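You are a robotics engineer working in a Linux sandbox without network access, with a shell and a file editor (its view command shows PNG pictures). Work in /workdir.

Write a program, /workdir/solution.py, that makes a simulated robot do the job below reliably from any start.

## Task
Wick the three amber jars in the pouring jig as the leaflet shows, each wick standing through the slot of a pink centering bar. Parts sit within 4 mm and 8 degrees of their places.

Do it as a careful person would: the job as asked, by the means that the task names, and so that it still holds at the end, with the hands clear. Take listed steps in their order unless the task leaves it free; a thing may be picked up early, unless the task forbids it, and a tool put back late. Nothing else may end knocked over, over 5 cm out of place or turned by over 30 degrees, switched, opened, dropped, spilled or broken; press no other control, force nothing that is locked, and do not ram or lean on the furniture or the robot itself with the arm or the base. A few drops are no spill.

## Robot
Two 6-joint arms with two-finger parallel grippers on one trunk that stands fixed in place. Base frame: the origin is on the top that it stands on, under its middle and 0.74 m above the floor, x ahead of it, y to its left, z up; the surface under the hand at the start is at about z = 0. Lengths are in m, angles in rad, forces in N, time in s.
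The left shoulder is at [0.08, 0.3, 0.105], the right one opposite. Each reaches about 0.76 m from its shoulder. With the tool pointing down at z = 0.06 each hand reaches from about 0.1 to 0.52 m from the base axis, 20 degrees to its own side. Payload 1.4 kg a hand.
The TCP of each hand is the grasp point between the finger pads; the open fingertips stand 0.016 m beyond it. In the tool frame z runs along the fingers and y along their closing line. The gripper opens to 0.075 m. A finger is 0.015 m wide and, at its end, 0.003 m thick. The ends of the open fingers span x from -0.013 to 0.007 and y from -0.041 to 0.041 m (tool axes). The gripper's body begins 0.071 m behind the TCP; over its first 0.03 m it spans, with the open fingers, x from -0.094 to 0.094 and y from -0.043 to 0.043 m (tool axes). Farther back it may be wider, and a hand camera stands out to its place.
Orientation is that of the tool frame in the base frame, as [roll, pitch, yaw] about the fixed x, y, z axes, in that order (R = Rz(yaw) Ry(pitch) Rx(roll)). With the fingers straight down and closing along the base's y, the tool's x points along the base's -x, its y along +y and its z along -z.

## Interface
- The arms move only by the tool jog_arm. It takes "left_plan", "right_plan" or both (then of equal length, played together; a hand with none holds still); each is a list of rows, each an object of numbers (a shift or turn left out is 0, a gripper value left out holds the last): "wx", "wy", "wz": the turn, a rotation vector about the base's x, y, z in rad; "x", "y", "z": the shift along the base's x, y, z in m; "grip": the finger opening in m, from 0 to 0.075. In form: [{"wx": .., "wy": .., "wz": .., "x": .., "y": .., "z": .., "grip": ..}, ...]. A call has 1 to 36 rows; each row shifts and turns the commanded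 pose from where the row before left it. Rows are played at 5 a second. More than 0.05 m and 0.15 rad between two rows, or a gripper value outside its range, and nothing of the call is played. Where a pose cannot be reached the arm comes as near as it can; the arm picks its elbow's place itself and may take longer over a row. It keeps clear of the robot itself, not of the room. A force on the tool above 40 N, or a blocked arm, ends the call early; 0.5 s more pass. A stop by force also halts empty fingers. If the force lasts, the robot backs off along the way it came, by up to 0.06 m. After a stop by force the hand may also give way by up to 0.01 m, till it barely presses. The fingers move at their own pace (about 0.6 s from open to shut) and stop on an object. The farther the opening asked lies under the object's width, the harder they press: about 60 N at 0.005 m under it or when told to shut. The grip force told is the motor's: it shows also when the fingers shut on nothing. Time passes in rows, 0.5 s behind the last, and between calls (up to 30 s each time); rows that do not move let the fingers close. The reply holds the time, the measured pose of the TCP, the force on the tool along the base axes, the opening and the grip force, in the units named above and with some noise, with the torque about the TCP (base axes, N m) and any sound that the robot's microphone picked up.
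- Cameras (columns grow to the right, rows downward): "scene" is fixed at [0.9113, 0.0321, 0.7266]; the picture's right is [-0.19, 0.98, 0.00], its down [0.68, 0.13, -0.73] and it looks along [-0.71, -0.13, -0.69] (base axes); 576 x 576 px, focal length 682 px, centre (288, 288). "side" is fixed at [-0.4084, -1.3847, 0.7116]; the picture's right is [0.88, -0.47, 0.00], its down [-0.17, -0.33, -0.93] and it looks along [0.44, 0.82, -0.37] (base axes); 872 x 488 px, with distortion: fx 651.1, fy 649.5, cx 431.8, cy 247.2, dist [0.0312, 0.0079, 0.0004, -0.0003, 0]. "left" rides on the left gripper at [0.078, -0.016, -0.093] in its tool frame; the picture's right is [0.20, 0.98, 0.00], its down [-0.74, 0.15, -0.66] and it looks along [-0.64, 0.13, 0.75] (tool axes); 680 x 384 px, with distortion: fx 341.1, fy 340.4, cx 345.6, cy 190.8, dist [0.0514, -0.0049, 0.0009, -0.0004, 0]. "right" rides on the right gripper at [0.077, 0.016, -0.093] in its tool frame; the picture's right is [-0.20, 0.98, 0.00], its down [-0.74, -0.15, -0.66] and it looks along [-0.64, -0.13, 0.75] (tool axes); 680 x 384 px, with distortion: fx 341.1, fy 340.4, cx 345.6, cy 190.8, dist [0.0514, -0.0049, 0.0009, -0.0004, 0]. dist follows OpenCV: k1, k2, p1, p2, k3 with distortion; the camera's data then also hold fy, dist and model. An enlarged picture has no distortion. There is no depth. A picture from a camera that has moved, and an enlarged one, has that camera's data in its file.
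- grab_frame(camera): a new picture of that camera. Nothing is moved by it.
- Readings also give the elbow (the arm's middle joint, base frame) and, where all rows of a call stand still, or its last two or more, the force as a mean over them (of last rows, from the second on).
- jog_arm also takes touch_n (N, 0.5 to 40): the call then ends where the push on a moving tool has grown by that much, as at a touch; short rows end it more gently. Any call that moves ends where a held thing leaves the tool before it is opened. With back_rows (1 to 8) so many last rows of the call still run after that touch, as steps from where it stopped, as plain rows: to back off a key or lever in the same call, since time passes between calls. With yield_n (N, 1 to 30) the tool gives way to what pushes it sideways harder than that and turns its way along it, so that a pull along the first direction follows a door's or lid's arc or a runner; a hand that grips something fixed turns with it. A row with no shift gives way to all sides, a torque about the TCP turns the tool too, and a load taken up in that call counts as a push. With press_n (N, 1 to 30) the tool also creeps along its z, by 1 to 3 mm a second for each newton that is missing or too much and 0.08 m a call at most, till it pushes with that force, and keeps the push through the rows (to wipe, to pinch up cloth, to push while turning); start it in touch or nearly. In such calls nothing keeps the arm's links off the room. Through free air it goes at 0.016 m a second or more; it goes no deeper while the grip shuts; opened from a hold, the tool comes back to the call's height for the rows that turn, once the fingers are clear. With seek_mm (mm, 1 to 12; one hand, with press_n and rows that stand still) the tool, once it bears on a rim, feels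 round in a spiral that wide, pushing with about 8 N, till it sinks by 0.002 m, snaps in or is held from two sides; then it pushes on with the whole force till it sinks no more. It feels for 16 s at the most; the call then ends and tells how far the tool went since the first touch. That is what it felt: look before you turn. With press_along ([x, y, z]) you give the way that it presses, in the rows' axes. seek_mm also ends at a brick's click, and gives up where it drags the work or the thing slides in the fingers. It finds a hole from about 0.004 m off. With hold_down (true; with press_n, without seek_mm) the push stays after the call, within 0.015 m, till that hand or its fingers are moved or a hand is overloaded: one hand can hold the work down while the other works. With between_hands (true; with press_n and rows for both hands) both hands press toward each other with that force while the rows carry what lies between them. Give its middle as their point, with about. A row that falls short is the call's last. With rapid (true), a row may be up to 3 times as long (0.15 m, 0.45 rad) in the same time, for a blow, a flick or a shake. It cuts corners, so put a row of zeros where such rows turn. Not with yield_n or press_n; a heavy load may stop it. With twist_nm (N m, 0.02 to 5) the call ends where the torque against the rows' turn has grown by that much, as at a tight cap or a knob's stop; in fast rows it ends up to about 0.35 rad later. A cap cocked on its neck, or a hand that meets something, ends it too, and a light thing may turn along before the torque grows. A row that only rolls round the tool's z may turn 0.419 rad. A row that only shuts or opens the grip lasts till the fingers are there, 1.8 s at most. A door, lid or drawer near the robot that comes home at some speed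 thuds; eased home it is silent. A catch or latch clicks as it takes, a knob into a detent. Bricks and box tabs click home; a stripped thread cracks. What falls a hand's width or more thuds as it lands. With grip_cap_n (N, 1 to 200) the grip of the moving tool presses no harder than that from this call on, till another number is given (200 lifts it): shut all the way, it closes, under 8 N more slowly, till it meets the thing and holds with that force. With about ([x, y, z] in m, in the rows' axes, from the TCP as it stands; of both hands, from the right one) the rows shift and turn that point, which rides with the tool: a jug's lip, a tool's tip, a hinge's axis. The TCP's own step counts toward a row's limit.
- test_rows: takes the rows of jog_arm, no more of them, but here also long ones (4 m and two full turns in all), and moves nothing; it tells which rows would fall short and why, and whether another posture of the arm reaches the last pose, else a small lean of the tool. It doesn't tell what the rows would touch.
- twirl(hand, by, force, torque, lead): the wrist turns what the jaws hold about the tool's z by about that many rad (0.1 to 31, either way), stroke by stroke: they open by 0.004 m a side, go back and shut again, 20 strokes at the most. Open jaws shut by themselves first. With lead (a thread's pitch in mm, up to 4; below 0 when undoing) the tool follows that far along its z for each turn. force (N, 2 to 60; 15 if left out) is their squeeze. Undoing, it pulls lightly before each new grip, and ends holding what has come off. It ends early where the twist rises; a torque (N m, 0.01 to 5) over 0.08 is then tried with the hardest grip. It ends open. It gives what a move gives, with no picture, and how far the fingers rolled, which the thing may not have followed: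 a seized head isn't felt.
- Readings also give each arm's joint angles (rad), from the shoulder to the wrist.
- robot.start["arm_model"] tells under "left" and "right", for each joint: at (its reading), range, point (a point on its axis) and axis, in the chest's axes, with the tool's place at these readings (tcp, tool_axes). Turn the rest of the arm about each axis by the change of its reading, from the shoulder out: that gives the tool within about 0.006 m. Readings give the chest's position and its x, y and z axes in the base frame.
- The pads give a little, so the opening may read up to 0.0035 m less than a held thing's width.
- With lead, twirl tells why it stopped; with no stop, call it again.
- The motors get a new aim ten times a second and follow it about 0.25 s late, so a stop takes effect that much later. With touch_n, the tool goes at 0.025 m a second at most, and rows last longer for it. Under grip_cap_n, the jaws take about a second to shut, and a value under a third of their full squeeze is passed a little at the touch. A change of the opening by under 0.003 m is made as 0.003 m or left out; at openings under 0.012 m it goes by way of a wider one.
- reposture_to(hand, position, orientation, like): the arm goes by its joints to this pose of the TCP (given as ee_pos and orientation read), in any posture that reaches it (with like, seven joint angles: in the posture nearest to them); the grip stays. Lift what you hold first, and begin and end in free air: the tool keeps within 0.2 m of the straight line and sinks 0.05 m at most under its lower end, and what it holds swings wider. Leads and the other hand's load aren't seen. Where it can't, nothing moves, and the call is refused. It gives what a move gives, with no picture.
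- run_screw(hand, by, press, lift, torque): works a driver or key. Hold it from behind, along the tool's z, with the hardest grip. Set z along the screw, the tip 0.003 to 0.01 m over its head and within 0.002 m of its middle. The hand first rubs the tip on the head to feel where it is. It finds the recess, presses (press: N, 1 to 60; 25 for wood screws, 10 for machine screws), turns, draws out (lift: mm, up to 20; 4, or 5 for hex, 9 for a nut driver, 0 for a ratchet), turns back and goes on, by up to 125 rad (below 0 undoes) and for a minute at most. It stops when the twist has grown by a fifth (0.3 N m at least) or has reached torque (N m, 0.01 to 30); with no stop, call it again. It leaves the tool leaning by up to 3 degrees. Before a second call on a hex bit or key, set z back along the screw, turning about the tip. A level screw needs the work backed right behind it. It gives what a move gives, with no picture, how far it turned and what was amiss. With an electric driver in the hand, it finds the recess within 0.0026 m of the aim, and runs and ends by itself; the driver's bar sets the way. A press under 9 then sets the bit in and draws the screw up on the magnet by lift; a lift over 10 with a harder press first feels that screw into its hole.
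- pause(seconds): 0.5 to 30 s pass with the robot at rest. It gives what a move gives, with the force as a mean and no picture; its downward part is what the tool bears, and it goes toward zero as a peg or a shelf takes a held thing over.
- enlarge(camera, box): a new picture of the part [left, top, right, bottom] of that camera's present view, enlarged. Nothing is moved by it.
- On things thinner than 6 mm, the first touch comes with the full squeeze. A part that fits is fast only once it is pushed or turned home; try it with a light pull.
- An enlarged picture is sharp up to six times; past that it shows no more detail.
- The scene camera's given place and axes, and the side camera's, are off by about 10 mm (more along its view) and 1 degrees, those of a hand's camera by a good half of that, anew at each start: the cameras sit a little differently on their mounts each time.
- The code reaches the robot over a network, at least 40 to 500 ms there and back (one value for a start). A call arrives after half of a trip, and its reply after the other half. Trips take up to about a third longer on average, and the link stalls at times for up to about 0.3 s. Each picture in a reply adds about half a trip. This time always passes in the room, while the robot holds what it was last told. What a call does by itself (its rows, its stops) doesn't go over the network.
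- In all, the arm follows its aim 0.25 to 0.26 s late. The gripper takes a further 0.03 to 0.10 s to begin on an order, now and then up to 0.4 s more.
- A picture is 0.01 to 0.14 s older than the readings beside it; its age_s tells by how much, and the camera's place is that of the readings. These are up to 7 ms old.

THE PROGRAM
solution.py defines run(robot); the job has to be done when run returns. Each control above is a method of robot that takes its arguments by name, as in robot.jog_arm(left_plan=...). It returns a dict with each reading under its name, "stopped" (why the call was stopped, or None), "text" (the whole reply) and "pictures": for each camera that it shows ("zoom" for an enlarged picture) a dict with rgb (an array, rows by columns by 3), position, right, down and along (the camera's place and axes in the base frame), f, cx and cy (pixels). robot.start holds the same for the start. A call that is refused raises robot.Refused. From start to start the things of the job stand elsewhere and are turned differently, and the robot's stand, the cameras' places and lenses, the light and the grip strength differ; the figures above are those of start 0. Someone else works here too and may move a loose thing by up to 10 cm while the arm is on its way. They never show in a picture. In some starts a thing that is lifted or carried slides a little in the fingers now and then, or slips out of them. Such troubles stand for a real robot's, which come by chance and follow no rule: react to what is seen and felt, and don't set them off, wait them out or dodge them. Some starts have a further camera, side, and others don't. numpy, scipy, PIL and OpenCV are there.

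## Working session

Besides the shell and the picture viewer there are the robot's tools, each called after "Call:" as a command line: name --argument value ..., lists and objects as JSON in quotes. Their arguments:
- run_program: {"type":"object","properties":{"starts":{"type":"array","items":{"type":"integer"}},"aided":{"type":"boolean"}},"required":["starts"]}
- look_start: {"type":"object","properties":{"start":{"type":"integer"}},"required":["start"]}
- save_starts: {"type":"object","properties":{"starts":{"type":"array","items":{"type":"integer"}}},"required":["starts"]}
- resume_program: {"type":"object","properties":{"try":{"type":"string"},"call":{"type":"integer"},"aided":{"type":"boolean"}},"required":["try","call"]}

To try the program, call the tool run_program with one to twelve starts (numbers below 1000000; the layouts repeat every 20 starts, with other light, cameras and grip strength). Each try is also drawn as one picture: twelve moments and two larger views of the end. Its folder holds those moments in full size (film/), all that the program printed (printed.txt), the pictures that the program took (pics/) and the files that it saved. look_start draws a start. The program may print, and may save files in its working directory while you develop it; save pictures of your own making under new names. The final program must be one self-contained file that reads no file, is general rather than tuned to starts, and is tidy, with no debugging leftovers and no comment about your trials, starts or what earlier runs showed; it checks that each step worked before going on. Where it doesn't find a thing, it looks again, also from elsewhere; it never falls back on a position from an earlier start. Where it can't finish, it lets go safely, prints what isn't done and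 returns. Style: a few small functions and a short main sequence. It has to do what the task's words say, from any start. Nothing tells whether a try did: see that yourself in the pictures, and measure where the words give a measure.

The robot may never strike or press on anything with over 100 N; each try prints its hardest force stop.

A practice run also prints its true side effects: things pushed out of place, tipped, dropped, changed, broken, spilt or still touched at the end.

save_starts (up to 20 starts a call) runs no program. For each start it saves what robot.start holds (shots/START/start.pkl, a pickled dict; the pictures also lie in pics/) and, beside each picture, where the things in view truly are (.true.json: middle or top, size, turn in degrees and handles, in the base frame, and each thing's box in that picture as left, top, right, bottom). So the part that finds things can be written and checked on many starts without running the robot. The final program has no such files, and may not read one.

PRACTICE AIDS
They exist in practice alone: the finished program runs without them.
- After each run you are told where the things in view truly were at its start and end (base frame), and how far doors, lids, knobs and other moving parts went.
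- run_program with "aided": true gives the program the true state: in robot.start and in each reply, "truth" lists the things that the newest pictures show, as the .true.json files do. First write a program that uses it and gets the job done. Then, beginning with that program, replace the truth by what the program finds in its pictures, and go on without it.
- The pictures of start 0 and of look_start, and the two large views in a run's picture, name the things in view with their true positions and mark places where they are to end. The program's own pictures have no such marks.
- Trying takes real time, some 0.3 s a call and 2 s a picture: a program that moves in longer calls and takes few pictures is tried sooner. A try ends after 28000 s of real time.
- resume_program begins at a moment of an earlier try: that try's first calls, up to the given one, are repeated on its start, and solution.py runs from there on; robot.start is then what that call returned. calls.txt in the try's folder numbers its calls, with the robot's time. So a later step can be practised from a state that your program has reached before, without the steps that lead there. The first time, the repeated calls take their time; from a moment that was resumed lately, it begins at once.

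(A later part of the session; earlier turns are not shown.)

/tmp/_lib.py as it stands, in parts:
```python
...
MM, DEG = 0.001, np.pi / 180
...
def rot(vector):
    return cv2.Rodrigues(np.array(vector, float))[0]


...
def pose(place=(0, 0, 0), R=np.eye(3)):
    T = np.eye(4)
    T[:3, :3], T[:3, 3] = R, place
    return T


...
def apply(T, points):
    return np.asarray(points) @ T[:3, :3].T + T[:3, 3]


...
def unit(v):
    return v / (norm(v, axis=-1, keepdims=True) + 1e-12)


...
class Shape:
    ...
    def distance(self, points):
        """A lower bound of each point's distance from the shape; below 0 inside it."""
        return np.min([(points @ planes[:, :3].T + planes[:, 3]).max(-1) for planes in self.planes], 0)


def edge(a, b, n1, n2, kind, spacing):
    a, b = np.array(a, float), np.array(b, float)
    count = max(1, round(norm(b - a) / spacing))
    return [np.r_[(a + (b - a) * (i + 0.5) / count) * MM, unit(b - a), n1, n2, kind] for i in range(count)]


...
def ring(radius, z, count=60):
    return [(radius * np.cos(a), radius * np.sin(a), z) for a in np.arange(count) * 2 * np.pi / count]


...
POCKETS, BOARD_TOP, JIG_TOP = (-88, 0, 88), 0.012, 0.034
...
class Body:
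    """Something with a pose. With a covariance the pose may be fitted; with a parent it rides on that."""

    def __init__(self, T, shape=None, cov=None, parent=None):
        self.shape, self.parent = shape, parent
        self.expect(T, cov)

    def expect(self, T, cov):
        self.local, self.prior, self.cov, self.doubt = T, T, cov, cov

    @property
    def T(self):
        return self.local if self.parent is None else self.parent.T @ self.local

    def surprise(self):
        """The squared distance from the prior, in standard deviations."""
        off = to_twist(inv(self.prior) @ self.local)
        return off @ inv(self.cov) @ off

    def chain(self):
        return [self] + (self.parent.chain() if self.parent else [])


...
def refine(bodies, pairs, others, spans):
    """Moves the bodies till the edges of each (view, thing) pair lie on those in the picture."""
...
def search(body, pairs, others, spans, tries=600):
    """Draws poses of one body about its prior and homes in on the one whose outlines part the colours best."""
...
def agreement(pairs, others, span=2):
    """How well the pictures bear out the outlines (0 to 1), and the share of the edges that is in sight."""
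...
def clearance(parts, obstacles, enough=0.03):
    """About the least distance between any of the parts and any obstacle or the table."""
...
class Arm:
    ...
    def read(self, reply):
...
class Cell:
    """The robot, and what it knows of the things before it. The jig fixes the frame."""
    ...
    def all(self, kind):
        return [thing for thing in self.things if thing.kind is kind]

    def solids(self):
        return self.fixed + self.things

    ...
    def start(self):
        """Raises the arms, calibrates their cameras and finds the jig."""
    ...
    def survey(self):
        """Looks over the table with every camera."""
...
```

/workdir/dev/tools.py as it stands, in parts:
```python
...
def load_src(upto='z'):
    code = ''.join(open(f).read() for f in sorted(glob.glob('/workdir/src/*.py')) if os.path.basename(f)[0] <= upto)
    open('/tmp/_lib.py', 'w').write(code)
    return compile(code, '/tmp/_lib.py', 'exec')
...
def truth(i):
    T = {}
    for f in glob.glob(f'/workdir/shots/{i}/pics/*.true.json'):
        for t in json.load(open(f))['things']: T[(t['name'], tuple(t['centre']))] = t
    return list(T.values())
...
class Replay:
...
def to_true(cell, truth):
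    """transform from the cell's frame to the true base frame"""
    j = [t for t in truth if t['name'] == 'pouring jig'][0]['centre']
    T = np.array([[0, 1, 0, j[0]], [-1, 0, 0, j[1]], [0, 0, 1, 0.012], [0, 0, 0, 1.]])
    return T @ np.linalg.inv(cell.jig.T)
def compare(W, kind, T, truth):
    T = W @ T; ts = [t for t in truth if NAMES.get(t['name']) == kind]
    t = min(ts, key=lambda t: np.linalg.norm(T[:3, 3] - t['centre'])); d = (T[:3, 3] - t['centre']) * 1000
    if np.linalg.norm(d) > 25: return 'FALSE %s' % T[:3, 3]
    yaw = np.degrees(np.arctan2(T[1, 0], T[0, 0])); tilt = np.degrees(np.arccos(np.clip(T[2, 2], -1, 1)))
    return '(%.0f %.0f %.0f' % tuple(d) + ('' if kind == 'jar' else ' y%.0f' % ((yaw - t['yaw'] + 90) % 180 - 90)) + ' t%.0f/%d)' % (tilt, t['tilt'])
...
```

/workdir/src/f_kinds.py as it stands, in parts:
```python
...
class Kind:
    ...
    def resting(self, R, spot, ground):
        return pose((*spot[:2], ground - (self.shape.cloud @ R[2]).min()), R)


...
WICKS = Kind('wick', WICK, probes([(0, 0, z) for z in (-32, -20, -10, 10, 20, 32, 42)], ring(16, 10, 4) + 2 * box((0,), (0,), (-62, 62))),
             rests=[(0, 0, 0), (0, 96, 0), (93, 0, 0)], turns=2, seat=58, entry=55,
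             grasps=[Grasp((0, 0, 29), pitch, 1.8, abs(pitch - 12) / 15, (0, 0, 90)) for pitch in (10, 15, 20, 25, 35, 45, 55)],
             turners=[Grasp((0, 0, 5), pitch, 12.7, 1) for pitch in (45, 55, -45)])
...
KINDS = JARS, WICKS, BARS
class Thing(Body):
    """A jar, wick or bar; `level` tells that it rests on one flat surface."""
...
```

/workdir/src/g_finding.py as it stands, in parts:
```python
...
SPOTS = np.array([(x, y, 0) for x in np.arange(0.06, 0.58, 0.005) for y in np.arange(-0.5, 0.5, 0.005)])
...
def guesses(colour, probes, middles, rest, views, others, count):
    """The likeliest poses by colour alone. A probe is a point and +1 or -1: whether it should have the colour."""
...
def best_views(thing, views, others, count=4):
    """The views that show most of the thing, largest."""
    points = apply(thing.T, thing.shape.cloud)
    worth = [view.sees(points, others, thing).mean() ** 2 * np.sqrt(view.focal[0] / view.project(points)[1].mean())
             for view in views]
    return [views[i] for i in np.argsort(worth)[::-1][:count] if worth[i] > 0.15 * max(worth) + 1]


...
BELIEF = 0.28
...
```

```bash
cd /workdir; cat src/e_arm.py src/f_kinds.py
```

```text
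# ---------------------------------------------------------------- arms

OPEN = 0.075
TIPS = np.array([0, 0, 0.013])


class Trouble(Exception):
    """A step did not work out."""


def camera_pose(picture):
    axes = np.column_stack([picture['right'], picture['down'], picture['along']])
    return pose(picture['position'], Rotation.from_matrix(axes).as_matrix())


def clearance(parts, obstacles, enough=0.03):
    """About the least distance between any of the parts and any obstacle or the table."""
    least = enough
    placed = [(other.shape, other.T) for other in obstacles]
    middles = np.array([apply(T, shape.middle) for shape, T in placed]).reshape(-1, 3)
    radii = np.array([shape.radius for shape, _ in placed])
    for part in parts:
        here = part.T
        least = min(least, apply(here, part.shape.cloud)[:, 2].min())
        for i in np.flatnonzero(norm(middles - apply(here, part.shape.middle), axis=1) - radii - part.shape.radius < least):
            shape, T = placed[i]
            between = inv(T) @ here
            least = min(least, shape.distance(apply(between, part.shape.cloud)).min(),
                        part.shape.distance(apply(inv(between), shape.cloud)).min())
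    return least


def rows_between(start, end, stride):
    shift, turn = end[:3, 3] - start[:3, 3], rotvec(end[:3, :3] @ start[:3, :3].T)
    count = int(max(norm(shift) / stride, norm(turn) / 0.12)) + 1
    return [dict(zip(('x', 'y', 'z', 'wx', 'wy', 'wz'), (np.r_[shift, turn] / count).tolist())) for _ in range(count)]


class Arm:
    """One arm, moved by true tool poses in the jig's world."""

    def __init__(self, cell, side, start):
        self.cell, self.side, self.sign = cell, side, 1 if side == 'left' else -1
        self.chain, self.q, self.load = Chain(start, side), None, None
        self.read(start)
        self.lens = start['pictures'][side]
        self.mount = inv(self.reading) @ camera_pose(self.lens)
        self.shoulder = Body(pose(self.chain.points[0] * (X + Y)), SHOULDER)

    def read(self, reply):
        value = lambda name: reply[f'{self.side}_{name}']
        self.reading = pose(value('ee_pos'), Rotation.from_euler('xyz', value('orientation')).as_matrix())
        self.gap = value('finger_gap')
        q = self.chain.solve(self.reading, self.chain.frames, np.array(value('joint angles'))[JOINTS])[0][0]
        self.chain.forget(0 if self.q is None else norm(q - self.q))
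        self.q = q
        self.renew()

    def renew(self):
        T, cov, _ = self.chain.predict(self.q)
        self.hand = Body(T, cov=cov)
        if self.load:
            self.load.parent = self.hand

    def learn(self):
        self.chain.learn(self.q, self.hand)
        self.renew()

    def parts(self, hand, gap):
        """Two fingers, palm and camera of the hand."""
        fingers = [Body(pose(side * gap / 2 * Y), shape, parent=hand) for side, shape in FINGERS.items()]
        return fingers + [Body(np.eye(4), PALM, parent=hand), Body(self.mount, CAMERA, parent=hand)]

    def links(self):
        _, (points,), (axes,) = self.chain.true_frames(self.q[None])
        lines = [(points[i], unit(points[i + 1] - points[i])) for i in (1, 2)]
        return [Body(pose(at, np.column_stack([np.cross(axes[1], way), axes[1], way])), LINK) for at, way in lines]

    def bearing(self, point):
        return np.arctan2(*(point - self.chain.points[0])[1::-1])

    def reachable(self, T):
        """The pose, leaned outward no more than it takes to reach it."""
        axis = rot(self.bearing(T[:3, 3]) * Z) @ -Y
        poses = [pose(T[:3, 3], rot(axis * lean * DEG) @ T[:3, :3]) for lean in range(0, 60, 3)]
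        margin = self.chain.solve(poses)[1]
        return poses[np.argmax(np.minimum(margin, 4 * DEG))]

    def lookout(self, x, y, heading, pitch, z=0.19):
        """A pose to look from; y and the heading (degrees) count toward the arm's own side."""
        place = np.array([x, self.sign * y, z])
        roll = np.clip(self.sign * heading * DEG - self.bearing(place), -95 * DEG, 95 * DEG)
        return self.reachable(pose(place, tool_down(self.bearing(place) + roll, pitch * DEG)))

    def jog(self, rows, **options):
        """Plays rows; returns why they were stopped, if they were."""
        for first in range(0, len(rows), 36):
            reply = self.cell.robot.jog_arm(**{self.side + '_plan': rows[first:first + 36]}, **options)
            for arm in self.cell.arms:
                arm.read(reply)
            if self.load and self.gap < 0.5 * self.load.width:
                raise Trouble(f'the {self.load.kind.name} slipped out of the fingers')
            if reply['stopped']:
                return reply['stopped']

    def follow(self, path, stride=0.025, **options):
        poses = [self.reading, *self.chain.frames(np.array(path))[0]]
        return self.jog([row for a, b in zip(poses, poses[1:]) for row in rows_between(a, b, stride)], **options)

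    def step(self, T, stride=0.008, **options):
        """A short straight move."""
        q, margin = self.chain.solve(T, near=self.q)
        if margin[0] < -2 * DEG:
            raise Trouble(f'the {self.side} arm cannot reach its aim')
        return self.follow(q, stride, **options)

    def settle(self, T, within=0.6 * MM, tries=5):
        """Corrects what the soft joints fell short by."""
        for _ in range(tries):
            miss = to_twist(inv(T) @ self.hand.T)
            if norm(miss[:3]) < within and norm(miss[3:]) < 15 * within:
                break
            if self.step(T):
                raise Trouble(f'the {self.side} arm was stopped')

    def grip(self, gap):
        self.jog([{'grip': float(gap)}, {'x': 0.0}])

    def room(self, T, gap, obstacles, load=None):
        hand = Body(T)
        carried = [Body(load.local, load.shape, parent=hand)] if load else []
        return clearance(self.parts(hand, gap) + carried, obstacles)

    def route(self, goal, height):
        """Joint angles along a way up to the height, across, and down to the goal."""
        legs = []
        for T in (self.hand.T, goal):
            rises = np.linspace(0, max(height - T[2, 3], 0), int(max(height - T[2, 3], 0) / 0.02) + 2)[1:]
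            legs.append(self.chain.solve([self.reachable(shifted(T, rise * Z)) for rise in rises])[0])
        count = int(np.abs(legs[1][-1] - legs[0][-1]).max() / 0.07) + 2
        return np.vstack([legs[0][:-1], np.linspace(legs[0][-1], legs[1][-1], count), legs[1][-2::-1],
                          self.chain.solve(goal)[0]])

    def travel(self, goal, lowest=0.0):
        """Goes to the goal by the lowest way that keeps clear of everything known."""
        if self.chain.solve(goal)[1][0] < -2 * DEG:
            raise Trouble(f'the {self.side} arm cannot reach its aim')
        obstacles = self.cell.obstacles(self, self.load)
        room = lambda T: self.room(T, self.gap, obstacles, self.load)
        ends = [(T[:3, 3], room(T)) for T in (self.hand.T, goal)]
        best = None
        for height in np.arange(max(lowest, min(self.hand.T[2, 3], goal[2, 3])), 0.33, 0.025):
            path = self.route(goal, height)
            poses = self.chain.true_frames(path)[0]
            lack = max(min(0.018, *(gap + 0.3 * norm(T[:3, 3] - at) - MM for at, gap in ends)) - room(T) for T in poses)
            if best is None or lack < best[0] - MM:
                best = lack, path
            if lack <= 0:
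                break
        if best[0] > 0.012:
            raise Trouble(f'the {self.side} arm finds no free way')
        if self.follow(best[1]):
            raise Trouble(f'the {self.side} arm was stopped on its way')


# ---------------------------------------------------------------- the parts

def probes(inner, outer):
    """Points that should (+1) and should not (-1) show a thing's colour, its origin first."""
    return np.array([(*p, 1) for p in [(0, 0, 0), *inner]] + [(*p, -1) for p in outer]) * (MM, MM, MM, 1)


def turned(degrees):
    return pose(R=rot(np.array(degrees) * DEG))


class Grasp:
    """The tool's pose in a part's frame, from where the fingertips touch it (mm).

    The fingers may come in rolled by one of the slack angles: shutting, they turn the part square.
    The part is set down in the pose `down`, from which it settles upright.
    """

    def __init__(self, touch, pitch, width, cost, turn=(0, 0, 0), slack=(0,), down=(0, 0, 0)):
        frame = pose(np.array(touch) * MM) @ turned(turn)
        tool = pose(R=tool_down(0, pitch * DEG)) @ pose(-TIPS)
        self.T, self.down = frame @ tool, turned(down)
        self.takes = [(cost + (roll / 10) ** 2, frame @ turned((roll, 0, 0)) @ tool) for roll in slack]
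        self.width, self.gap = width * MM, min(OPEN, (width + 19) * MM)


class Kind:
    """One sort of part: how it looks, rests, is gripped and goes into its place.

    seat: its height over the board when in place. entry: how far above that it first meets the work.
    `grasps` take it to its place; `turners` only serve to stand it upright.
    """

    def __init__(self, name, shape, probes, rests, turns, seat, entry, grasps, turners):
        self.name, self.shape, self.probes = name, shape, probes
        self.rests = [turned(turn)[:3, :3] for turn in rests]
        self.turns = [turned(360 * i / turns * Z) for i in range(turns)]
        self.seat, self.entry, self.grasps, self.turners = seat * MM, entry * MM, grasps, turners

    def resting(self, R, spot, ground):
        return pose((*spot[:2], ground - (self.shape.cloud @ R[2]).min()), R)


SLACK = (0, 8, -8, 16, -16, 25, -25)
JARS = Kind('jar', JAR, probes(ring(23, -24, 6) + ring(23, 24, 6), ring(42, 0, 6)),
            rests=[(0, 0, 0), (0, 90, 0)], turns=24, seat=37, entry=15,
            grasps=[Grasp((0, 0, 4), pitch, 56, abs(pitch - 10) / 30) for pitch in (0, 10, 20, 30, 45)],
            turners=[Grasp((0, 0, 0), pitch, 56, 1) for pitch in (55, 65, -45)])
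WICKS = Kind('wick', WICK, probes([(0, 0, z) for z in (-32, -20, -10, 10, 20, 32, 42)], ring(16, 10, 4) + 2 * box((0,), (0,), (-62, 62))),
             rests=[(0, 0, 0), (0, 96, 0), (93, 0, 0)], turns=2, seat=58, entry=55,
             grasps=[Grasp((0, 0, 29), pitch, 1.8, abs(pitch - 12) / 15, (0, 0, 90)) for pitch in (10, 15, 20, 25, 35, 45, 55)],
             turners=[Grasp((0, 0, 5), pitch, 12.7, 1) for pitch in (45, 55, -45)])
BARS = Kind('bar', BAR, probes(box((-33, -17, 17, 33), (-8, 8), (2,)), box((-25, 25), (-24, 24), (0,)) + box((-50, 50), (0,), (0,))),
            rests=[(0, 0, 0), (90, 0, 0), (180, 0, 0)], turns=2, seat=70, entry=42,
            grasps=[Grasp((0, 0, -2), pitch, 24, abs(pitch - 10) / 30, slack=SLACK) for pitch in (-10, 0, 10, 20, 30)],
            turners=[Grasp((0, -side * 1, 0), pitch, 16, abs(pitch) / 30, (-side * 90, 0, 0), SLACK, (side * 38, 0, 0))
                     for pitch in (-15, 0, 15, 30) for side in (1, -1)])
KINDS = JARS, WICKS, BARS


class Thing(Body):
    """A jar, wick or bar; `level` tells that it rests on one flat surface."""

    def __init__(self, kind, T, level):
        super().__init__(T, kind.shape)
        self.kind, self.level, self.grasp = kind, level, None
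        self.loosen(5)

    def loosen(self, mm):
        """Expects it to rest within about so many millimetres of where it was."""
        T, spin = self.T, 0.1 if self.kind is JARS else 3 * mm
        if self.level:
            up = max((rest[2] * side for rest in self.kind.rests for side in (1, (-1, -1, 1))), key=lambda up: up @ T[2, :3])
            if self.kind is not JARS or abs(T[2, 2]) > 0.5:
                T = T @ pose(R=rot(np.cross(up, T[2, :3])))
            cov = reframed(spread((mm, mm, 0.7), (0.7, 0.7, spin if T[2, 2] > 0.5 else 3 * mm)), pose(R=T[:3, :3].T))
        else:
            cov = spread(mm, (2 * mm, 2 * mm, spin))
        self.parent = None
        self.expect(T, cov)

    def grip(self, hand, local, mm):
        """Expects it between the pads, where it may have slid and swung."""
        self.parent, self.level = hand, False
        self.expect(local, reframed(spread((mm, 0.3, mm), (0.6, 1.5 * mm, 0.6)), inv(local) @ pose(TIPS / 2)))
```

```bash
cd /workdir; cat src/g_finding.py src/h_cell.py
```

```text
# ---------------------------------------------------------------- finding things

SPOTS = np.array([(x, y, 0) for x in np.arange(0.06, 0.58, 0.005) for y in np.arange(-0.5, 0.5, 0.005)])
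HEADINGS = [rot(angle * DEG * Z) for angle in range(0, 360, 12)]


def votes(colour, points, views, others):
    """How well the points have the colour, as a mean over the views that see them."""
    total, count = np.zeros(len(points)), np.zeros(len(points))
    for view in views:
        seen = np.flatnonzero(view.sees(points, others))
        if len(seen):
            pixels, depth = view.project(points[seen])
            reach = 0.002 * view.focal[0] / np.median(depth)
            fit = cv2.dilate(colour_map(view.rgb, colour), np.ones((2 * round(reach) + 1,) * 2))
            total[seen] += cv2.GaussianBlur(fit, (0, 0), reach / 2)[tuple(pixels.round().astype(int).T[::-1])]
            count[seen] += 1
    return total / (count + 0.3)


def guesses(colour, probes, middles, rest, views, others, count):
    """The likeliest poses by colour alone. A probe is a point and +1 or -1: whether it should have the colour."""
    middles = middles[votes(colour, middles + rest @ probes[0, :3], views, others) > 0.2]
    points = middles[:, None, None] + np.array([probes[:, :3] @ (turn @ rest).T for turn in HEADINGS])
    cells, which = np.unique((points.reshape(-1, 3) / 0.002).round().astype(int) @ [1 << 24, 1 << 12, 1],
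                             return_index=True, return_inverse=True)[1:]
    fits = votes(colour, points.reshape(-1, 3)[cells], views, others)[which].reshape(points.shape[:3])
    scores, found = fits @ probes[:, 3] / np.sum(probes[:, 3] > 0), []
    while len(found) < count and scores.max(initial=0) > 0.2:
        i, k = np.unravel_index(scores.argmax(), scores.shape)
        found.append((scores[i, k], pose(middles[i], HEADINGS[k] @ rest)))
        scores[norm(middles - middles[i], axis=1) < 0.025] = 0
    return found


def find_jig(view):
    """How well the jig agrees with this one view, and its pose by that view."""
    spots = probes(box((44, -44, 128, -128), (0, 34, -34), (0,)) + box(POCKETS, (36, -36), (0,)),
                   box(range(-120, 121, 60), (65, -65), (-11,)) + box((155, -155), (25, -25), (-11,)))
    best = 0, None
    for _, T in guesses('wood', spots, SPOTS[::3] + JIG_TOP * Z, np.eye(3), [view], [], 4):
        jig = Body(T @ pose((BOARD_TOP - JIG_TOP) * Z, rot(np.pi * (T[0, 1] < 0) * Z)), JIG, spread(np.array([8, 8, 15]), 3.5))
        search(jig, [(view, jig)], [], [10, 7, 5, 3, 2])
        jig.prior = jig.local
        refine([jig], [(view, jig), (view, Body(np.eye(4), BOARD, parent=jig))], [jig], [6, 3, 2, 1])
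        score, share = agreement([(view, jig)], [])
        best = max(best, (score * min(1, 1.5 * share), jig.T), key=lambda entry: entry[0])
    return best


def best_views(thing, views, others, count=4):
    """The views that show most of the thing, largest."""
    points = apply(thing.T, thing.shape.cloud)
    worth = [view.sees(points, others, thing).mean() ** 2 * np.sqrt(view.focal[0] / view.project(points)[1].mean())
             for view in views]
    return [views[i] for i in np.argsort(worth)[::-1][:count] if worth[i] > 0.15 * max(worth) + 1]


def fit_loosely(thing, views, others):
    """Fits a thing that may be some millimetres off; returns how well it then agrees."""
    pairs = [(view, thing) for view in best_views(thing, views, others)]
    search(thing, pairs, others, [5, 4, 3, 2, 1.5])
    thing.loosen(3)
    refine([thing], pairs, others, [3, 2, 1.5])
    fit_score[id(thing)] = agreement(pairs, others, 3)[0]
    return fit_score[id(thing)]


def candidates(cell, kind, T):
    """What a hint may stand for: colour does not tell every heading, nor whether it leans on the board's edge."""
    angles = (0, 180) if abs(T[2, 2]) < 0.5 else (0, 60, 120) if kind is WICKS else (0,)
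    poses = [pose(T[:3, 3], rot(angle * DEG * Z) @ T[:3, :3]) for angle in angles]
    heights = cell.ground(apply(T, 1.2 * kind.shape.cloud))
    lift = (heights.min() + heights.max()) / 2 - cell.ground(T[None, :3, 3])[0]
    return [Thing(kind, T, True) for T in poses] + [Thing(kind, shifted(T, lift * Z), False) for T in poses if lift]


def find(cell, kind, views):
    """Adds the things of a kind that the views show and that are not known yet."""
    free = lambda T: all(other.shape.distance(apply(inv(other.T), T[:3, 3])) > 0.004 for other in cell.things)
    missing, ground, hints, found = 3 - len(cell.all(kind)), cell.ground(SPOTS), [], []
    for rest, height in itertools.product(kind.rests, np.unique(ground)) if missing else []:
        middles = SPOTS[ground == height] + (height - (kind.shape.cloud @ rest[2]).min()) * Z
        hints += guesses(kind.shape.colour, kind.probes, middles, rest, views, cell.solids(), 5)
    hints.sort(key=lambda hint: -hint[0])
    for _ in range(missing + 2):
        hints = [hint for hint in hints if free(hint[1])]
        if not hints:
            break
        near = [norm((T - hints[0][1])[:2, 3]) < 0.025 for _, T in hints]
        tried = [thing for (vote, T), here in zip(hints, near) if here and vote > 0.7 * hints[0][0]
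                 for thing in candidates(cell, kind, T)]
        score, thing = max(((fit_loosely(thing, views, cell.solids()) + 0.03 * thing.level, thing) for thing in tried),
                           key=lambda entry: entry[0])
        DEBUG.append((kind.name, hints[0], [(fit_score[id(t)], t) for t in tried]))
        if score > BELIEF and free(thing.T):
            cell.things.append(thing)
            found.append((score * hints[0][0], thing))
        hints = [hint for hint, here in zip(hints, near) if not here]
    for _, thing in sorted(found, key=lambda entry: -entry[0])[missing:]:
        cell.things.remove(thing)


BELIEF = 0.28
DEBUG = []
fit_score = {}


# ---------------------------------------------------------------- the workplace

def zoom_box(lens, T, points):
    """A box round the points in the picture of a camera at this pose; None if they are out of it."""
    local = apply(inv(T), points)
    flat = local[:, :2] / np.maximum(local[:, 2:], 1e-3)
    flat = flat * (1 + lens.get('dist', [0])[0] * np.minimum(np.sum(flat ** 2, 1, keepdims=True), 2))
    pixels, size = flat * lens['f'] + (lens['cx'], lens['cy']), np.array(lens['rgb'].shape[1::-1])
    middle = (pixels.min(0) + pixels.max(0)) / 2
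    half = size / 2 * np.clip(np.max((np.ptp(pixels, axis=0) + 16) / size), 1 / 5, 1)
    if np.all((middle > 0) & (middle < size)):
        middle = np.clip(middle, half, size - half)
        return [round(edge) for edge in np.r_[middle - half, middle + half]]


class Cell:
    """The robot, and what it knows of the things before it. The jig fixes the frame."""

    def __init__(self, robot):
        self.robot, self.things, self.jig = robot, [], None
        self.arms = [Arm(self, side, robot.start) for side in ('left', 'right')]
        self.lens = robot.start['pictures']['scene']
        self.scene = Body(camera_pose(self.lens), cov=spread(12, 1))
        self.fixed, self.leaflet = [Body(np.eye(4), TRUNK)], []

    def all(self, kind):
        return [thing for thing in self.things if thing.kind is kind]

    def solids(self):
        return self.fixed + self.things

    def ground(self, points):
        """The height of the table, the board or the jig at these points."""
        return np.max([np.where(body.shape.distance(apply(inv(body.T), points * (X + Y) + (top - MM) * Z)) < 0, top, 0)
                       for body, top in ((self.board, BOARD_TOP), (self.jig, JIG_TOP))], 0)

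    def robot_parts(self, arms):
        return [part for arm in arms for part in arm.parts(arm.hand, arm.gap) + arm.links() + [arm.shoulder]]

    def obstacles(self, arm, but=None):
        others = self.robot_parts([other for other in self.arms if other is not arm])
        return [body for body in self.solids() if body is not but] + self.leaflet + others + [arm.shoulder]

    def view(self, arm=None, focus=None):
        """A new picture from an arm's camera or the scene's; with a focus, enlarged round those points."""
        name, lens, parent, mount = (arm.side, arm.lens, arm.hand, arm.mount) if arm else \
            ('scene', self.lens, self.scene, np.eye(4))
        if focus is None:
            picture = self.robot.grab_frame(camera=name)['pictures'][name]
        else:
            box = zoom_box(lens, parent.T @ mount, focus)
            if box is None:
                return None
            picture = self.robot.enlarge(camera=name, box=box)['pictures']['zoom']
        own = arm.parts(arm.hand, arm.gap)[:3] if arm else []
        return View(picture, mount, parent=parent,
                    blockers=own + self.robot_parts([other for other in self.arms if other is not arm]))

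    def calibrate(self, arm):
        """Finds where the arm's camera sits, from the fingers in its pictures."""
        mount, pairs = Body(arm.mount, cov=spread(np.array([4.5, 4.5, 9]), 0.4)), []
        for gap in (0.03, OPEN):
            arm.grip(gap)
            view = View(self.view(arm).picture, np.eye(4), parent=mount)
            pairs += [(view, finger) for finger in arm.parts(None, arm.gap)[:2]]
        search(mount, pairs, [], [5, 4, 3, 2, 1.5, 1, 1])
        refine([mount], pairs, [], [2, 1, 1])
        arm.mount = mount.T

    def anchor(self, view):
        """Looks for the jig in a view; if it is there, it becomes the frame and sets that camera right."""
        score, T = find_jig(view)
        if score > 0.42:
            self.jig = Body(pose((*T[:2, 3], BOARD_TOP), rot(np.arctan2(T[1, 0], T[0, 0]) * Z)), JIG)
            self.board, self.leaflet = Body(self.jig.T, BOARD), [Body(self.jig.T, LEAFLET)]
            self.fixed += [self.jig, self.board]
            view.parent.local = self.jig.T @ inv(T) @ view.parent.T
            refine([view.parent], [(view, self.jig), (view, self.board)], self.solids(), [2, 1])
        return score > 0.42

    def fix(self, view):
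        """Corrects the pose of the view's camera by the jig and the board; tells whether they were seen."""
        body, pairs, best = view.parent, [(view, self.jig), (view, self.board)], (0.2, None, None)
        for spans in ([], [5, 3, 2], [12, 9, 7, 5, 3, 2]):
            body.local = body.prior
            search(body, pairs[:1], self.solids(), spans)
            refine([body], pairs, self.solids(), [5, 3, 2, 1])
            score, share = agreement(pairs[:1], self.solids())
            if score > best[0] + 0.02 and share > 0.15 and body.surprise() < 40:
                best = score, body.local, body.doubt
        body.local, body.doubt = (body.prior, body.cov) if best[1] is None else best[1:]
        return best[1] is not None

    def station(self, arm):
        """Where an idle arm waits, its camera looking along the jig."""
        return arm.lookout(0.3, arm.sign * self.jig.T[1, 3] + 0.3, -95, 25, 0.2)

    def outlooks(self, arm):
        """Poses from which the arm's camera sees the jig and the table round it."""
        x, y = self.jig.T[0, 3], arm.sign * self.jig.T[1, 3]
        return [arm.lookout(x - 0.06, y + 0.05, -15, 0, 0.18), arm.lookout(x + 0.15, y + 0.1, -125, 5, 0.18),
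                arm.lookout(0.28, 0.22, 10, 0), self.station(arm)]

    def start(self):
        """Raises the arms, calibrates their cameras and finds the jig."""
        first = View(self.lens, np.eye(4), parent=self.scene, blockers=self.robot_parts(self.arms))
        for arm in self.arms:
            arm.travel(arm.lookout(0.24, 0.24, -80, 15, 0.21), 0.2)
        for arm in self.arms:
            self.calibrate(arm)
        found = self.anchor(self.view()) or self.anchor(first)
        for x, y, heading in ((0.3, 0.42, -60), (0.15, 0.5, 20), (0.2, 0.17, -30)):
            if not found:
                for arm in self.arms:
                    arm.travel(arm.lookout(x, y, heading, 10, 0.21), 0.2)
                found = any(self.anchor(self.view(arm)) for arm in (None, *self.arms))
        if not found:
            raise Trouble('the jig is not to be seen')
        self.scene.expect(self.scene.T, self.scene.doubt + spread(0.2, 0.02))

    def survey(self):
        """Looks over the table with every camera."""
        views, unfixed = [], []
        for arm in self.arms:
            for T in self.outlooks(arm):
                arm.travel(T, 0.17)
                views.append(self.view(arm))
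                if self.fix(views[-1]):
                    arm.learn()
                else:
                    unfixed.append((views[-1], arm, arm.q))
        for view, arm, q in unfixed:
            view.parent.local = arm.chain.predict(q)[0]
        return views + [self.view()]
```

```bash
cd /workdir; cat dev/tools.py dev/recorder.py dev/exp4.py dev/t12.py; ls dev runs
```

```text
import glob, pickle, json, sys, os
def load_src(upto='z'):
    code = ''.join(open(f).read() for f in sorted(glob.glob('/workdir/src/*.py')) if os.path.basename(f)[0] <= upto)
    open('/tmp/_lib.py', 'w').write(code)
    return compile(code, '/tmp/_lib.py', 'exec')
import numpy as np, cv2
np.set_printoptions(precision=2, suppress=True, linewidth=200)
def unpack(p):
    p = dict(p)
    if 'png' in p: p['rgb'] = cv2.imdecode(p['png'], 1)[:, :, ::-1]
    return p
def cam_pose(p):
    from scipy.spatial.transform import Rotation
    T = np.eye(4); T[:3, :3] = Rotation.from_matrix(np.column_stack([p['right'], p['down'], p['along']])).as_matrix(); T[:3, 3] = p['position']
    return T
def truth(i):
    T = {}
    for f in glob.glob(f'/workdir/shots/{i}/pics/*.true.json'):
        for t in json.load(open(f))['things']: T[(t['name'], tuple(t['centre']))] = t
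    return list(T.values())
def draw(view, conts, k=1, crop=None):
    im = np.ascontiguousarray((np.clip(view.rgb, 0, 1) ** 0.8 * 255).astype(np.uint8)[:, :, ::-1])
    im = cv2.resize(im, None, fx=k, fy=k, interpolation=cv2.INTER_CUBIC)
    for c in conts:
        for p, o in zip(c.pixels, c.outline):
            q = np.round(((p + 0.5) * k - 0.5) * 16).astype(int)
            cv2.circle(im, (int(q[0]), int(q[1])), 10, (0, 255, 0) if o else (255, 255, 0), -1, cv2.LINE_AA, 4)
    return im
def tile(ims, n, path='/workdir/view/a.png', size=None):
    if size: 
        out = []
        for i in ims:
            s = min(size[0] / i.shape[1], size[1] / i.shape[0]); j = cv2.resize(i, None, fx=s, fy=s, interpolation=cv2.INTER_AREA)
            o = np.zeros((size[1], size[0], 3), np.uint8); o[:j.shape[0], :j.shape[1]] = j[:size[1], :size[0]]; out.append(o)
        ims = out
    ims = list(ims)
    while len(ims) % n: ims.append(np.zeros_like(ims[0]))
    cv2.imwrite(path, np.vstack([np.hstack(ims[i:i + n]) for i in range(0, len(ims), n)]))
class Replay:
    replay = True
    class Refused(Exception): pass
    class End(BaseException): pass
    def __init__(s, folder, strict=False):
        folder = glob.glob(f'/workdir/runs/{folder}*')[0] if not folder.startswith('/') else folder
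        L = pickle.load(open(folder + '/log.pkl', 'rb')); s.start, s.log, s.i, s.truth = L['start'], L['log'], 0, L['start'].get('truth')
        fs = [f for f in sorted(glob.glob(folder + '/pics/*.png'), key=lambda f: int(os.path.basename(f).split('_')[0])) if not os.path.basename(f).startswith('000_')]
        s.files, k = {}, 0
        for i, e in enumerate(s.log):
            if isinstance(e[2], dict) and e[2]['pictures']: s.files[i] = fs[k]; k += 1
    def __getattr__(s, name):
        def call(**kw):
            while s.i < len(s.log) and s.log[s.i][0] != name and 'jog_arm' in (name, s.log[s.i][0]):
                if name == 'jog_arm': return s.last
                s.last = s.log[s.i][2]; s.i += 1
            if s.i >= len(s.log): raise Replay.End()
            n, k, r = s.log[s.i]
            assert n == name, (s.i, n, name)
            if isinstance(r, str): s.i += 1; raise Replay.Refused(r)
            r = dict(r)
            if r['pictures']: r['pictures'] = {c: dict(p, rgb=cv2.imread(s.files[s.i])[:, :, ::-1]) for c, p in r['pictures'].items()}
            else: s.last = r
            if r.get('truth'): s.truth = r['truth']
            s.i += 1
            return r
        return call
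NAMES = {'amber jar': 'jar', 'wooden wick': 'wick', 'centering bar': 'bar'}
def to_true(cell, truth):
    """transform from the cell's frame to the true base frame"""
    j = [t for t in truth if t['name'] == 'pouring jig'][0]['centre']
    T = np.array([[0, 1, 0, j[0]], [-1, 0, 0, j[1]], [0, 0, 1, 0.012], [0, 0, 0, 1.]])
    return T @ np.linalg.inv(cell.jig.T)
def compare(W, kind, T, truth):
    T = W @ T; ts = [t for t in truth if NAMES.get(t['name']) == kind]
    t = min(ts, key=lambda t: np.linalg.norm(T[:3, 3] - t['centre'])); d = (T[:3, 3] - t['centre']) * 1000
    if np.linalg.norm(d) > 25: return 'FALSE %s' % T[:3, 3]
    yaw = np.degrees(np.arctan2(T[1, 0], T[0, 0])); tilt = np.degrees(np.arccos(np.clip(T[2, 2], -1, 1)))
    return '(%.0f %.0f %.0f' % tuple(d) + ('' if kind == 'jar' else ' y%.0f' % ((yaw - t['yaw'] + 90) % 180 - 90)) + ' t%.0f/%d)' % (tilt, t['tilt'])
def crop(view, thing, others, contours, size=300, extra=()):
    pts = thing.shape.cloud @ thing.T[:3, :3].T + thing.T[:3, 3]; px = view.project(pts)[0]
    mid = (px.min(0) + px.max(0)) / 2; k = size / (np.ptp(px, axis=0).max() * 1.4 + 10)
    M = np.array([[k, 0, size / 2 - k * mid[0]], [0, k, size / 2 - k * mid[1]]])
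    im = cv2.warpAffine((np.clip(view.rgb, 0, 1) ** 0.8 * 255).astype(np.uint8)[:, :, ::-1], M, (size, size), flags=cv2.INTER_CUBIC)
    for c in contours([(view, t) for t in (thing, *extra)], others):
        c.scan(0.002); tr = c.match(0.3)[1]
        for p, o, w in zip(c.pixels, c.outline, tr):
            q = np.round((k * (p - mid) + size / 2) * 16).astype(int)
            cv2.circle(im, (int(q[0]), int(q[1])), 14, ((0, 255, 0) if o else (255, 255, 0)) if w > 0.2 else (255, 0, 0), -1, cv2.LINE_AA, 4)
    return im

# ---- dev only
import pickle, time, traceback
np.set_printoptions(precision=1, suppress=True, linewidth=200)
class Recorder:
    def __init__(self, robot):
        self._r, self.start, self.Refused, self.log, self.truth = robot, robot.start, robot.Refused, [], robot.start.get('truth')
    def __getattr__(self, name):
        def call(**kw):
            try: r = getattr(self._r, name)(**kw)
            except self.Refused as e:
                self.log.append((name, kw, str(e))); raise
            k = {a: b for a, b in r.items() if a != 'pictures'}
            k['pictures'] = {c: {a: b for a, b in p.items() if a != 'rgb'} for c, p in (r.get('pictures') or {}).items()}
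            self.log.append((name, kw, k))
            if r.get('truth'): self.truth = r['truth']
            return r
        return call
_run = run
def run(robot):
    if type(robot).__name__ == 'Replay': return _run(robot)
    rec = Recorder(robot)
    try: _run(rec)
    except Exception: traceback.print_exc()
    finally:
        pickle.dump(dict(start=robot.start, log=rec.log), open('log.pkl', 'wb'))
        print('cpu %.0f s, calls %d, pictures %d' % (time.process_time(), len(rec.log), sum(1 for e in rec.log if e[0] in ('grab_frame', 'enlarge'))))
def run(robot):
    cell = Cell(robot)
    cell.start()
    print([to_twist(inv(inv(a.reading)@camera_pose(robot.grab_frame(camera=a.side)['pictures'][a.side]))@a.mount)/([MM]*3+[DEG]*3) for a in cell.arms[:0]])
    views = cell.survey()
    for arm in cell.arms:
        v = cell.view(arm, apply(cell.jig.T, JIG.cloud))
from tools import *
exec(load_src('h'))
import time
V='-v' in sys.argv
for n in [a for a in sys.argv[1:] if a!='-v']:
    R=Replay(n if '_' in n else '008_start'+n); c=Cell(R); c.start(); views=c.survey()
    tr=truth(int(n.split('start')[-1])%20); W=to_true(c,tr); DEBUG.clear(); o=''
    for k in KINDS:
        t0=time.time(); find(c,k,views); o+='\n   %.0fs %s '%(time.time()-t0,k.name)+' '.join(compare(W,k.name,t.T,tr)+'%.2f'%[s for d in DEBUG for s,x in d[2] if x is t][0] for t in c.all(k))
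    print(n,o)
    if V:
        for k,h,res in DEBUG: print('      ',k,'%.2f'%h[0],compare(W,k,h[1],tr),'->',' '.join('%.2f'%s+compare(W,k,t.T,tr) for s,t in res))
dev:
cal.pkl
exp1.py
exp2.py
exp3.py
exp4.py
fake.py
kin.py
recorder.py
t1.py
t10.py
t11.py
t12.py
t13.py
t14.py
t2.py
t3.py
t4.py
t5.py
t6.py
t7.py
t8.py
t9.py
tools.py

runs:
002_start5
002_start7
003_start2
004_start2
004_start9
005_start16
007_start0
007_start25
007_start7
008_start14
008_start19
008_start20
008_start23
008_start29
008_start35
008_start7
008_start8
```

View /workdir/start0/pics/000_scene.png

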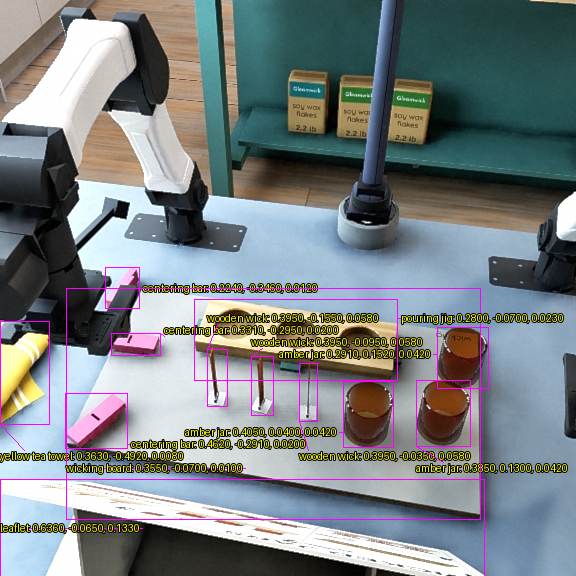

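```bash
cd /workdir; ls runs/008_start20 runs/008_start20/pics | head -60; cat shots/0/pics/000_scene.true.json | head -c 2500; cat runs/008_start20/calls.txt | head -40; cat dev/fake.py
```

```text
runs/008_start20:
calls.txt
film
film.png
log.pkl
pics
printed.txt
solution.py

runs/008_start20/pics:
000_left.json
000_left.png
000_right.json
000_right.png
000_scene.json
000_scene.png
000_side.json
000_side.png
005_left.json
005_left.png
007_left.json
007_left.png
010_right.json
010_right.png
012_right.json
012_right.png
013_scene.json
013_scene.png
016_left.json
016_left.png
019_left.json
019_left.png
022_left.json
022_left.png
025_left.json
025_left.png
028_right.json
028_right.png
031_right.json
031_right.png
034_right.json
034_right.png
037_right.json
037_right.png
038_scene.json
038_scene.png
039_zoom.json
039_zoom.png
040_zoom.json
040_zoom.png
{"time_s": 0.0, "things": [{"name": "amber jar", "centre": [0.291, 0.152, 0.042], "size": [0.056, 0.056, 0.06], "yaw": -158.0, "tilt": 0, "foot_top_z": [0.012, 0.072], "box": [437, 327, 488, 388]}, {"name": "wooden wick", "centre": [0.395, -0.035, 0.058], "size": [0.022, 0.022, 0.092], "yaw": -82.0, "tilt": 0, "foot_top_z": [0.012, 0.104], "box": [299, 363, 317, 421]}, {"name": "centering bar", "centre": [0.224, -0.346, 0.012], "size": [0.076, 0.024, 0.016], "yaw": -9.0, "tilt": 90, "foot_top_z": [0.0, 0.024], "box": [105, 267, 139, 308]}, {"name": "amber jar", "centre": [0.385, 0.13, 0.042], "size": [0.056, 0.056, 0.06], "yaw": -90.0, "tilt": 0, "foot_top_z": [0.012, 0.072], "box": [416, 380, 470, 446]}, {"name": "wooden wick", "centre": [0.395, -0.095, 0.058], "size": [0.022, 0.022, 0.092], "yaw": -100.0, "tilt": 0, "foot_top_z": [0.012, 0.104], "box": [251, 356, 273, 415]}, {"name": "centering bar", "centre": [0.331, -0.295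, 0.02], "size": [0.076, 0.024, 0.016], "yaw": -88.0, "tilt": 0, "foot_top_z": [0.012, 0.028], "box": [111, 333, 160, 355]}, {"name": "amber jar", "centre": [0.405, 0.04, 0.042], "size": [0.056, 0.056, 0.06], "yaw": -90.0, "tilt": 0, "foot_top_z": [0.012, 0.072], "box": [343, 381, 393, 447]}, {"name": "wooden wick", "centre": [0.395, -0.155, 0.058], "size": [0.022, 0.022, 0.092], "yaw": -87.0, "tilt": 0, "foot_top_z": [0.012, 0.104], "box": [207, 349, 227, 406]}, {"name": "centering bar", "centre": [0.462, -0.291, 0.02], "size": [0.076, 0.024, 0.016], "yaw": -27.0, "tilt": 0, "foot_top_z": [0.012, 0.028], "box": [65, 393, 127, 448]}, {"name": "yellow tea towel", "centre": [0.363, -0.492, 0.008], "corners": [[0.426, -0.576, 0.005], [0.499, -0.426, 0.022], [0.216, -0.41, 0.014], [0.213, -0.578, 0.001]], "top_z": 0.043, "own_corners": [[0.211, -0.447, 0.001], [0.213, -0.578, 0.001], [0.258, -0.537, 0.006], [0.424, -0.384, 0.001]], "lies_open": 0.35, "box": [0, 321, 49, 424]}, {"name": "wicking board", "centre": [0.355, -0.07, 0.01], "size": [0.5, 0.28, 0.019], "yaw": -90.0, "tilt": 0, "foot_top_z": [0.0, 0.019], "box": [66, 288, 480, 519]}, {"name": "pouring jig", "centre": [0.28, -0.07, 0.023], "size": [0.27, 0.084, 0.022], "yaw": -90.0, "tilt": 0, "foot_top_z": [0.012, 0.034], "box": [194, 299, 397, 380]}, {"name": "leaflet", "centre": [0.636, -0.065, 0.133], "size": [0.42, 0.193, 0.265], "yaw": -91.0, "tilt": 0, "foot_top_z": [0.0, 0.265], "box": [0, 479, 484, 576]}, {"name": "orange t-shirt", "centre": [0.131, 0.628, 0.032], "corners1 5.0 s jog_arm
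2 10.0 s jog_arm
3 11.4 s jog_arm
4 11.7 s grab_frame
5 13.4 s jog_arm
6 13.7 s grab_frame
7 16.1 s jog_arm
8 16.4 s grab_frame
9 18.1 s jog_arm
10 18.4 s grab_frame
11 19.1 s grab_frame
12 28.1 s jog_arm
13 28.4 s grab_frame
14 36.6 s jog_arm
15 36.9 s grab_frame
16 43.8 s jog_arm
17 44.1 s grab_frame
18 51.1 s jog_arm
19 51.4 s grab_frame
20 57.4 s jog_arm
21 57.8 s grab_frame
22 65.1 s jog_arm
23 65.4 s grab_frame
24 72.7 s jog_arm
25 73.0 s grab_frame
26 81.0 s jog_arm
27 81.3 s grab_frame
28 81.9 s grab_frame
29 82.3 s enlarge
30 82.7 s enlarge
"""A kinematic stand-in with blank pictures, to catch plain errors."""
from tools import *
exec(load_src('h'))
s=pickle.load(open('../shots/0/start.pkl','rb'))
class R: start=s
c=Cell(R); c.jig=Body(pose([0.28,-0.07,0.012],rot([0,0,-np.pi/2])),JIG)
for jx,jy in((.28,-.07),(.23,.08),(.23,-.12),(.28,.03)):
  c.jig.local[:2,3]=jx,jy
  for a in c.arms:
    for T in [a.lookout(0.24, 0.24, -80, 15, 0.21)]+c.outlooks(a):
        q,m=a.chain.solve(T); v=View(dict(a.lens),a.mount,parent=Body(T),blockers=a.parts(Body(T),OPEN)[:3]); print(a.side,T[:3,3],'margin %.0f'%(m[0]/DEG),(q[0]/DEG).round(),'jig seen %.2f'%v.sees(apply(c.jig.T,JIG.cloud),[]).mean(),'room %.3f'%a.room(T,OPEN,c.fixed+[a.shoulder]))
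```

```bash
cd /workdir; export OMP_NUM_THREADS=1; python3 - <<'E'
import re
s=open('src/g_finding.py').read()
a=s.index('def fit_loosely'); 
new='''def fit_loosely(thing, views, others):
    """Fits a thing that may be some millimetres off; returns how likely the fit is right."""
    pairs = [(view, thing) for view in best_views(thing, views, others)]
    search(thing, pairs, others, [5, 4, 3, 2, 1.5])
    thing.loosen(3)
    refine([thing], pairs, others, [3, 2, 1.5])
    sunk = max(0, -clearance([thing], others) - 0.003)
    return agreement(pairs, others, 3)[0] + 0.03 * thing.level - 0.05 * (not thing.upright) - 20 * sunk


def candidates(cell, kind, T):
    """What a hint may stand for: colour does not tell every heading, nor whether it leans on the board's edge."""
    angles = (0, 180) if abs(T[2, 2]) < 0.5 else (0, 60, 120) if kind is WICKS else (0,)
    around = np.array(ring(0.012 + np.abs(kind.shape.cloud[:, :2]).max(), 0))
    heights = cell.ground(T[:3, 3] + around)
    downhill = unit((heights.max() - heights) @ around)
    for R in (rot(angle * DEG * Z) @ T[:3, :3] for angle in angles):
        for height in np.unique(heights[heights < JIG_TOP] if heights.min() < JIG_TOP else heights):
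            yield Thing(kind, kind.resting(R, T[:3, 3], lambda points: height), True)
        for tilt in (11, 22) if np.ptp(heights) and kind is not WICKS else ():
            yield Thing(kind, kind.resting(rot(np.cross(Z, downhill) * tilt * DEG) @ R, T[:3, 3], cell.ground), False)


def find(cell, kind, views):
    """Adds the things of a kind that the views show and that are not known yet."""
    free = lambda T: all(other.shape.distance(apply(inv(other.T), T[:3, 3])) > 0.004 for other in cell.things)
    missing, ground, hints, found = 3 - len(cell.all(kind)), cell.ground(SPOTS), [], []
    for rest, height in itertools.product(kind.rests, np.unique(ground)) if missing else []:
        middles = SPOTS[ground == height] + (height - (kind.shape.cloud @ rest[2]).min()) * Z
        hints += guesses(kind.shape.colour, kind.probes, middles, rest, views, cell.solids(), 5)
    hints.sort(key=lambda hint: -hint[0])
    for _ in range(missing + 2):
        hints = [hint for hint in hints if free(hint[1])]
        if not hints:
            break
        near = [norm((T - hints[0][1])[:2, 3]) < 0.025 for _, T in hints]
        poses = {round(T[2, 2], 1): T for (vote, T), here in zip(hints[::-1], near[::-1]) if here and vote > 0.7 * hints[0][0]}
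        score, thing = max(((fit_loosely(thing, views, cell.solids()), thing)
                            for T in poses.values() for thing in candidates(cell, kind, T)), key=lambda entry: entry[0])
        if score > BELIEF and free(thing.T):
            cell.things.append(thing)
            found.append((score * hints[0][0] * (1 + thing.upright), thing))
        hints = [hint for hint, here in zip(hints, near) if not here]
    for _, thing in sorted(found, key=lambda entry: -entry[0])[missing:]:
        cell.things.remove(thing)


'''
s=s[:a]+new
s=s.replace("HEADINGS = [","BELIEF = 0.28\nHEADINGS = [")
open('src/g_finding.py','w').write(s)
s=open('src/f_kinds.py').read()
s=s.replace('''        return pose((*spot[:2], ground - (self.shape.cloud @ R[2]).min()), R)
''','''        """The pose in which it meets the ground, let down over a spot."""
        points = self.shape.cloud @ R.T + spot * (X + Y)
        return pose((*spot[:2], np.max(ground(points) - points[:, 2])), R)
''')
s=s.replace('''    def loosen(self, mm):''','''    @property
    def upright(self):
        return self.T[2, 2] > 0.75

    def loosen(self, mm):''')
open('src/f_kinds.py','w').write(s)
E
cat > dev/t12.py <<'E'
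from tools import *
exec(load_src('h'))
import time
V='-v' in sys.argv
_fl=fit_loosely; LOG=[]
def fit_loosely(thing, views, others):
    T0=thing.T; s=_fl(thing, views, others); LOG.append((s,thing,T0)); return s
for n in [a for a in sys.argv[1:] if a!='-v']:
    R=Replay(n if '_' in n else '008_start'+n); c=Cell(R); c.start(); views=c.survey()
    tr=truth(int(n.split('start')[-1])%20); W=to_true(c,tr); LOG.clear(); o=''
    for k in KINDS:
        t0=time.time(); find(c,k,views); o+='\n   %.0fs %s '%(time.time()-t0,k.name)+' '.join(compare(W,k.name,t.T,tr)+'%.2f'%[s for s,x,_ in LOG if x is t][0] for t in c.all(k))
    print(n,o)
    if V:
        for s,t,T0 in LOG: print('      ',t.kind.name,compare(W,t.kind.name,T0,tr),'-> %.2f'%s,compare(W,t.kind.name,t.T,tr),t.level)
E
cd dev; (python3 t12.py 14 8 19 23 > /tmp/a.txt 2>&1 &) ; python3 t12.py 20 7 29 35; sleep 20; cat /tmp/a.txt
```

```text
20 
   8s jar (0 1 1 t1/0)0.48 (1 1 0 t1/0)0.64 (0 1 1 t1/0)0.70
   9s wick (0 0 -0 y-2 t0/0)0.82 (0 0 -0 y1 t0/0)0.81 (0 0 -1 y-0 t0/0)0.87
   17s bar (0 -1 -1 y-0 t89/90)0.43 (0 -0 0 y-0 t0/0)0.73 (0 -0 -0 y0 t1/0)0.78
7 
   12s jar (1 -0 0 t3/0)0.48 (1 -0 1 t0/0)0.45 (-0 0 1 t18/17)0.56
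   9s wick (0 0 -0 y-4 t0/0)0.88 (0 0 -1 y-1 t0/0)0.79 (0 -0 0 y2 t0/0)0.62
   15s bar (0 -0 0 y0 t1/0)0.67 (0 -0 -0 y-0 t89/90)0.45 (-0 -0 -1 y-1 t18/19)0.60
29 
   10s jar (0 1 -0 t1/0)0.59 (0 1 0 t1/0)0.50 (-0 -2 0 t1/0)0.51
   10s wick (0 0 -0 y-0 t0/0)0.79 (0 0 -1 y-2 t0/0)0.84 (0 -0 -1 y-4 t0/0)0.55
   12s bar (-0 -0 -0 y-0 t0/0)0.67 (0 -0 -0 y0 t0/0)0.69 (-0 -0 -0 y0 t0/0)0.65
35 
   7s jar (0 2 -0 t1/0)0.49 (0 0 1 t0/0)0.47 (0 7 -6 t1/14)0.50
   8s wick (0 0 -0 y-2 t0/0)0.76 (0 0 -0 y-2 t1/0)0.66 (0 0 -1 y-4 t0/0)0.71
   14s bar (0 -0 -0 y0 t1/0)0.74 (1 -0 -1 y-1 t0/0)0.43 (0 -0 -0 y0 t0/0)0.80
14 
   7s jar (0 1 1 t1/0)0.39 (1 1 0 t17/16)0.38 (1 2 -0 t1/0)0.35
   7s wick (0 0 -0 y-1 t0/0)0.78 (1 0 -1 y-3 t0/0)0.73 (0 -0 0 y3 t0/0)0.72
   17s bar (0 -0 -0 y-0 t0/0)0.71 (0 -1 -0 y-1 t1/0)0.69 (-0 -1 -0 y1 t18/19)0.35
8 
   9s jar (0 -0 0 t1/0)0.49 (0 -0 0 t1/0)0.41 (1 3 -1 t29/28)0.64
   8s wick (0 -0 0 y0 t0/0)0.84 (0 0 -0 y-1 t0/0)0.78 (0 0 0 y-3 t0/0)0.69
   16s bar (-0 -0 0 y-0 t2/0)0.60 (2 -2 -3 y0 t1/0)0.62 (0 -0 0 y-0 t90/90)0.40
19 
   11s jar (0 1 -0 t0/0)0.52 (1 3 -2 t25/23)0.47 (0 -0 -0 t0/0)0.40
   9s wick (-0 0 -0 y1 t0/0)0.68 (-0 0 -0 y3 t0/0)0.55 (0 0 -0 y-1 t0/0)0.60
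   16s bar (0 0 -0 y-0 t0/0)0.64 (0 -0 -0 y0 t1/0)0.62 (0 0 -1 y1 t1/0)0.47
23 
   12s jar (-0 -0 0 t0/0)0.54 (0 -0 -1 t1/0)0.55 (-0 -1 -1 t2/0)0.36
   9s wick (-0 1 -0 y-2 t0/0)0.68 FALSE [0.19 0.07 0.02]0.54 (-0 0 -0 y1 t0/0)0.76
   16s bar (0 -0 -0 y0 t1/0)0.69 (2 -2 -3 y0 t1/0)0.70 (-0 -0 0 y0 t1/0)0.57
```

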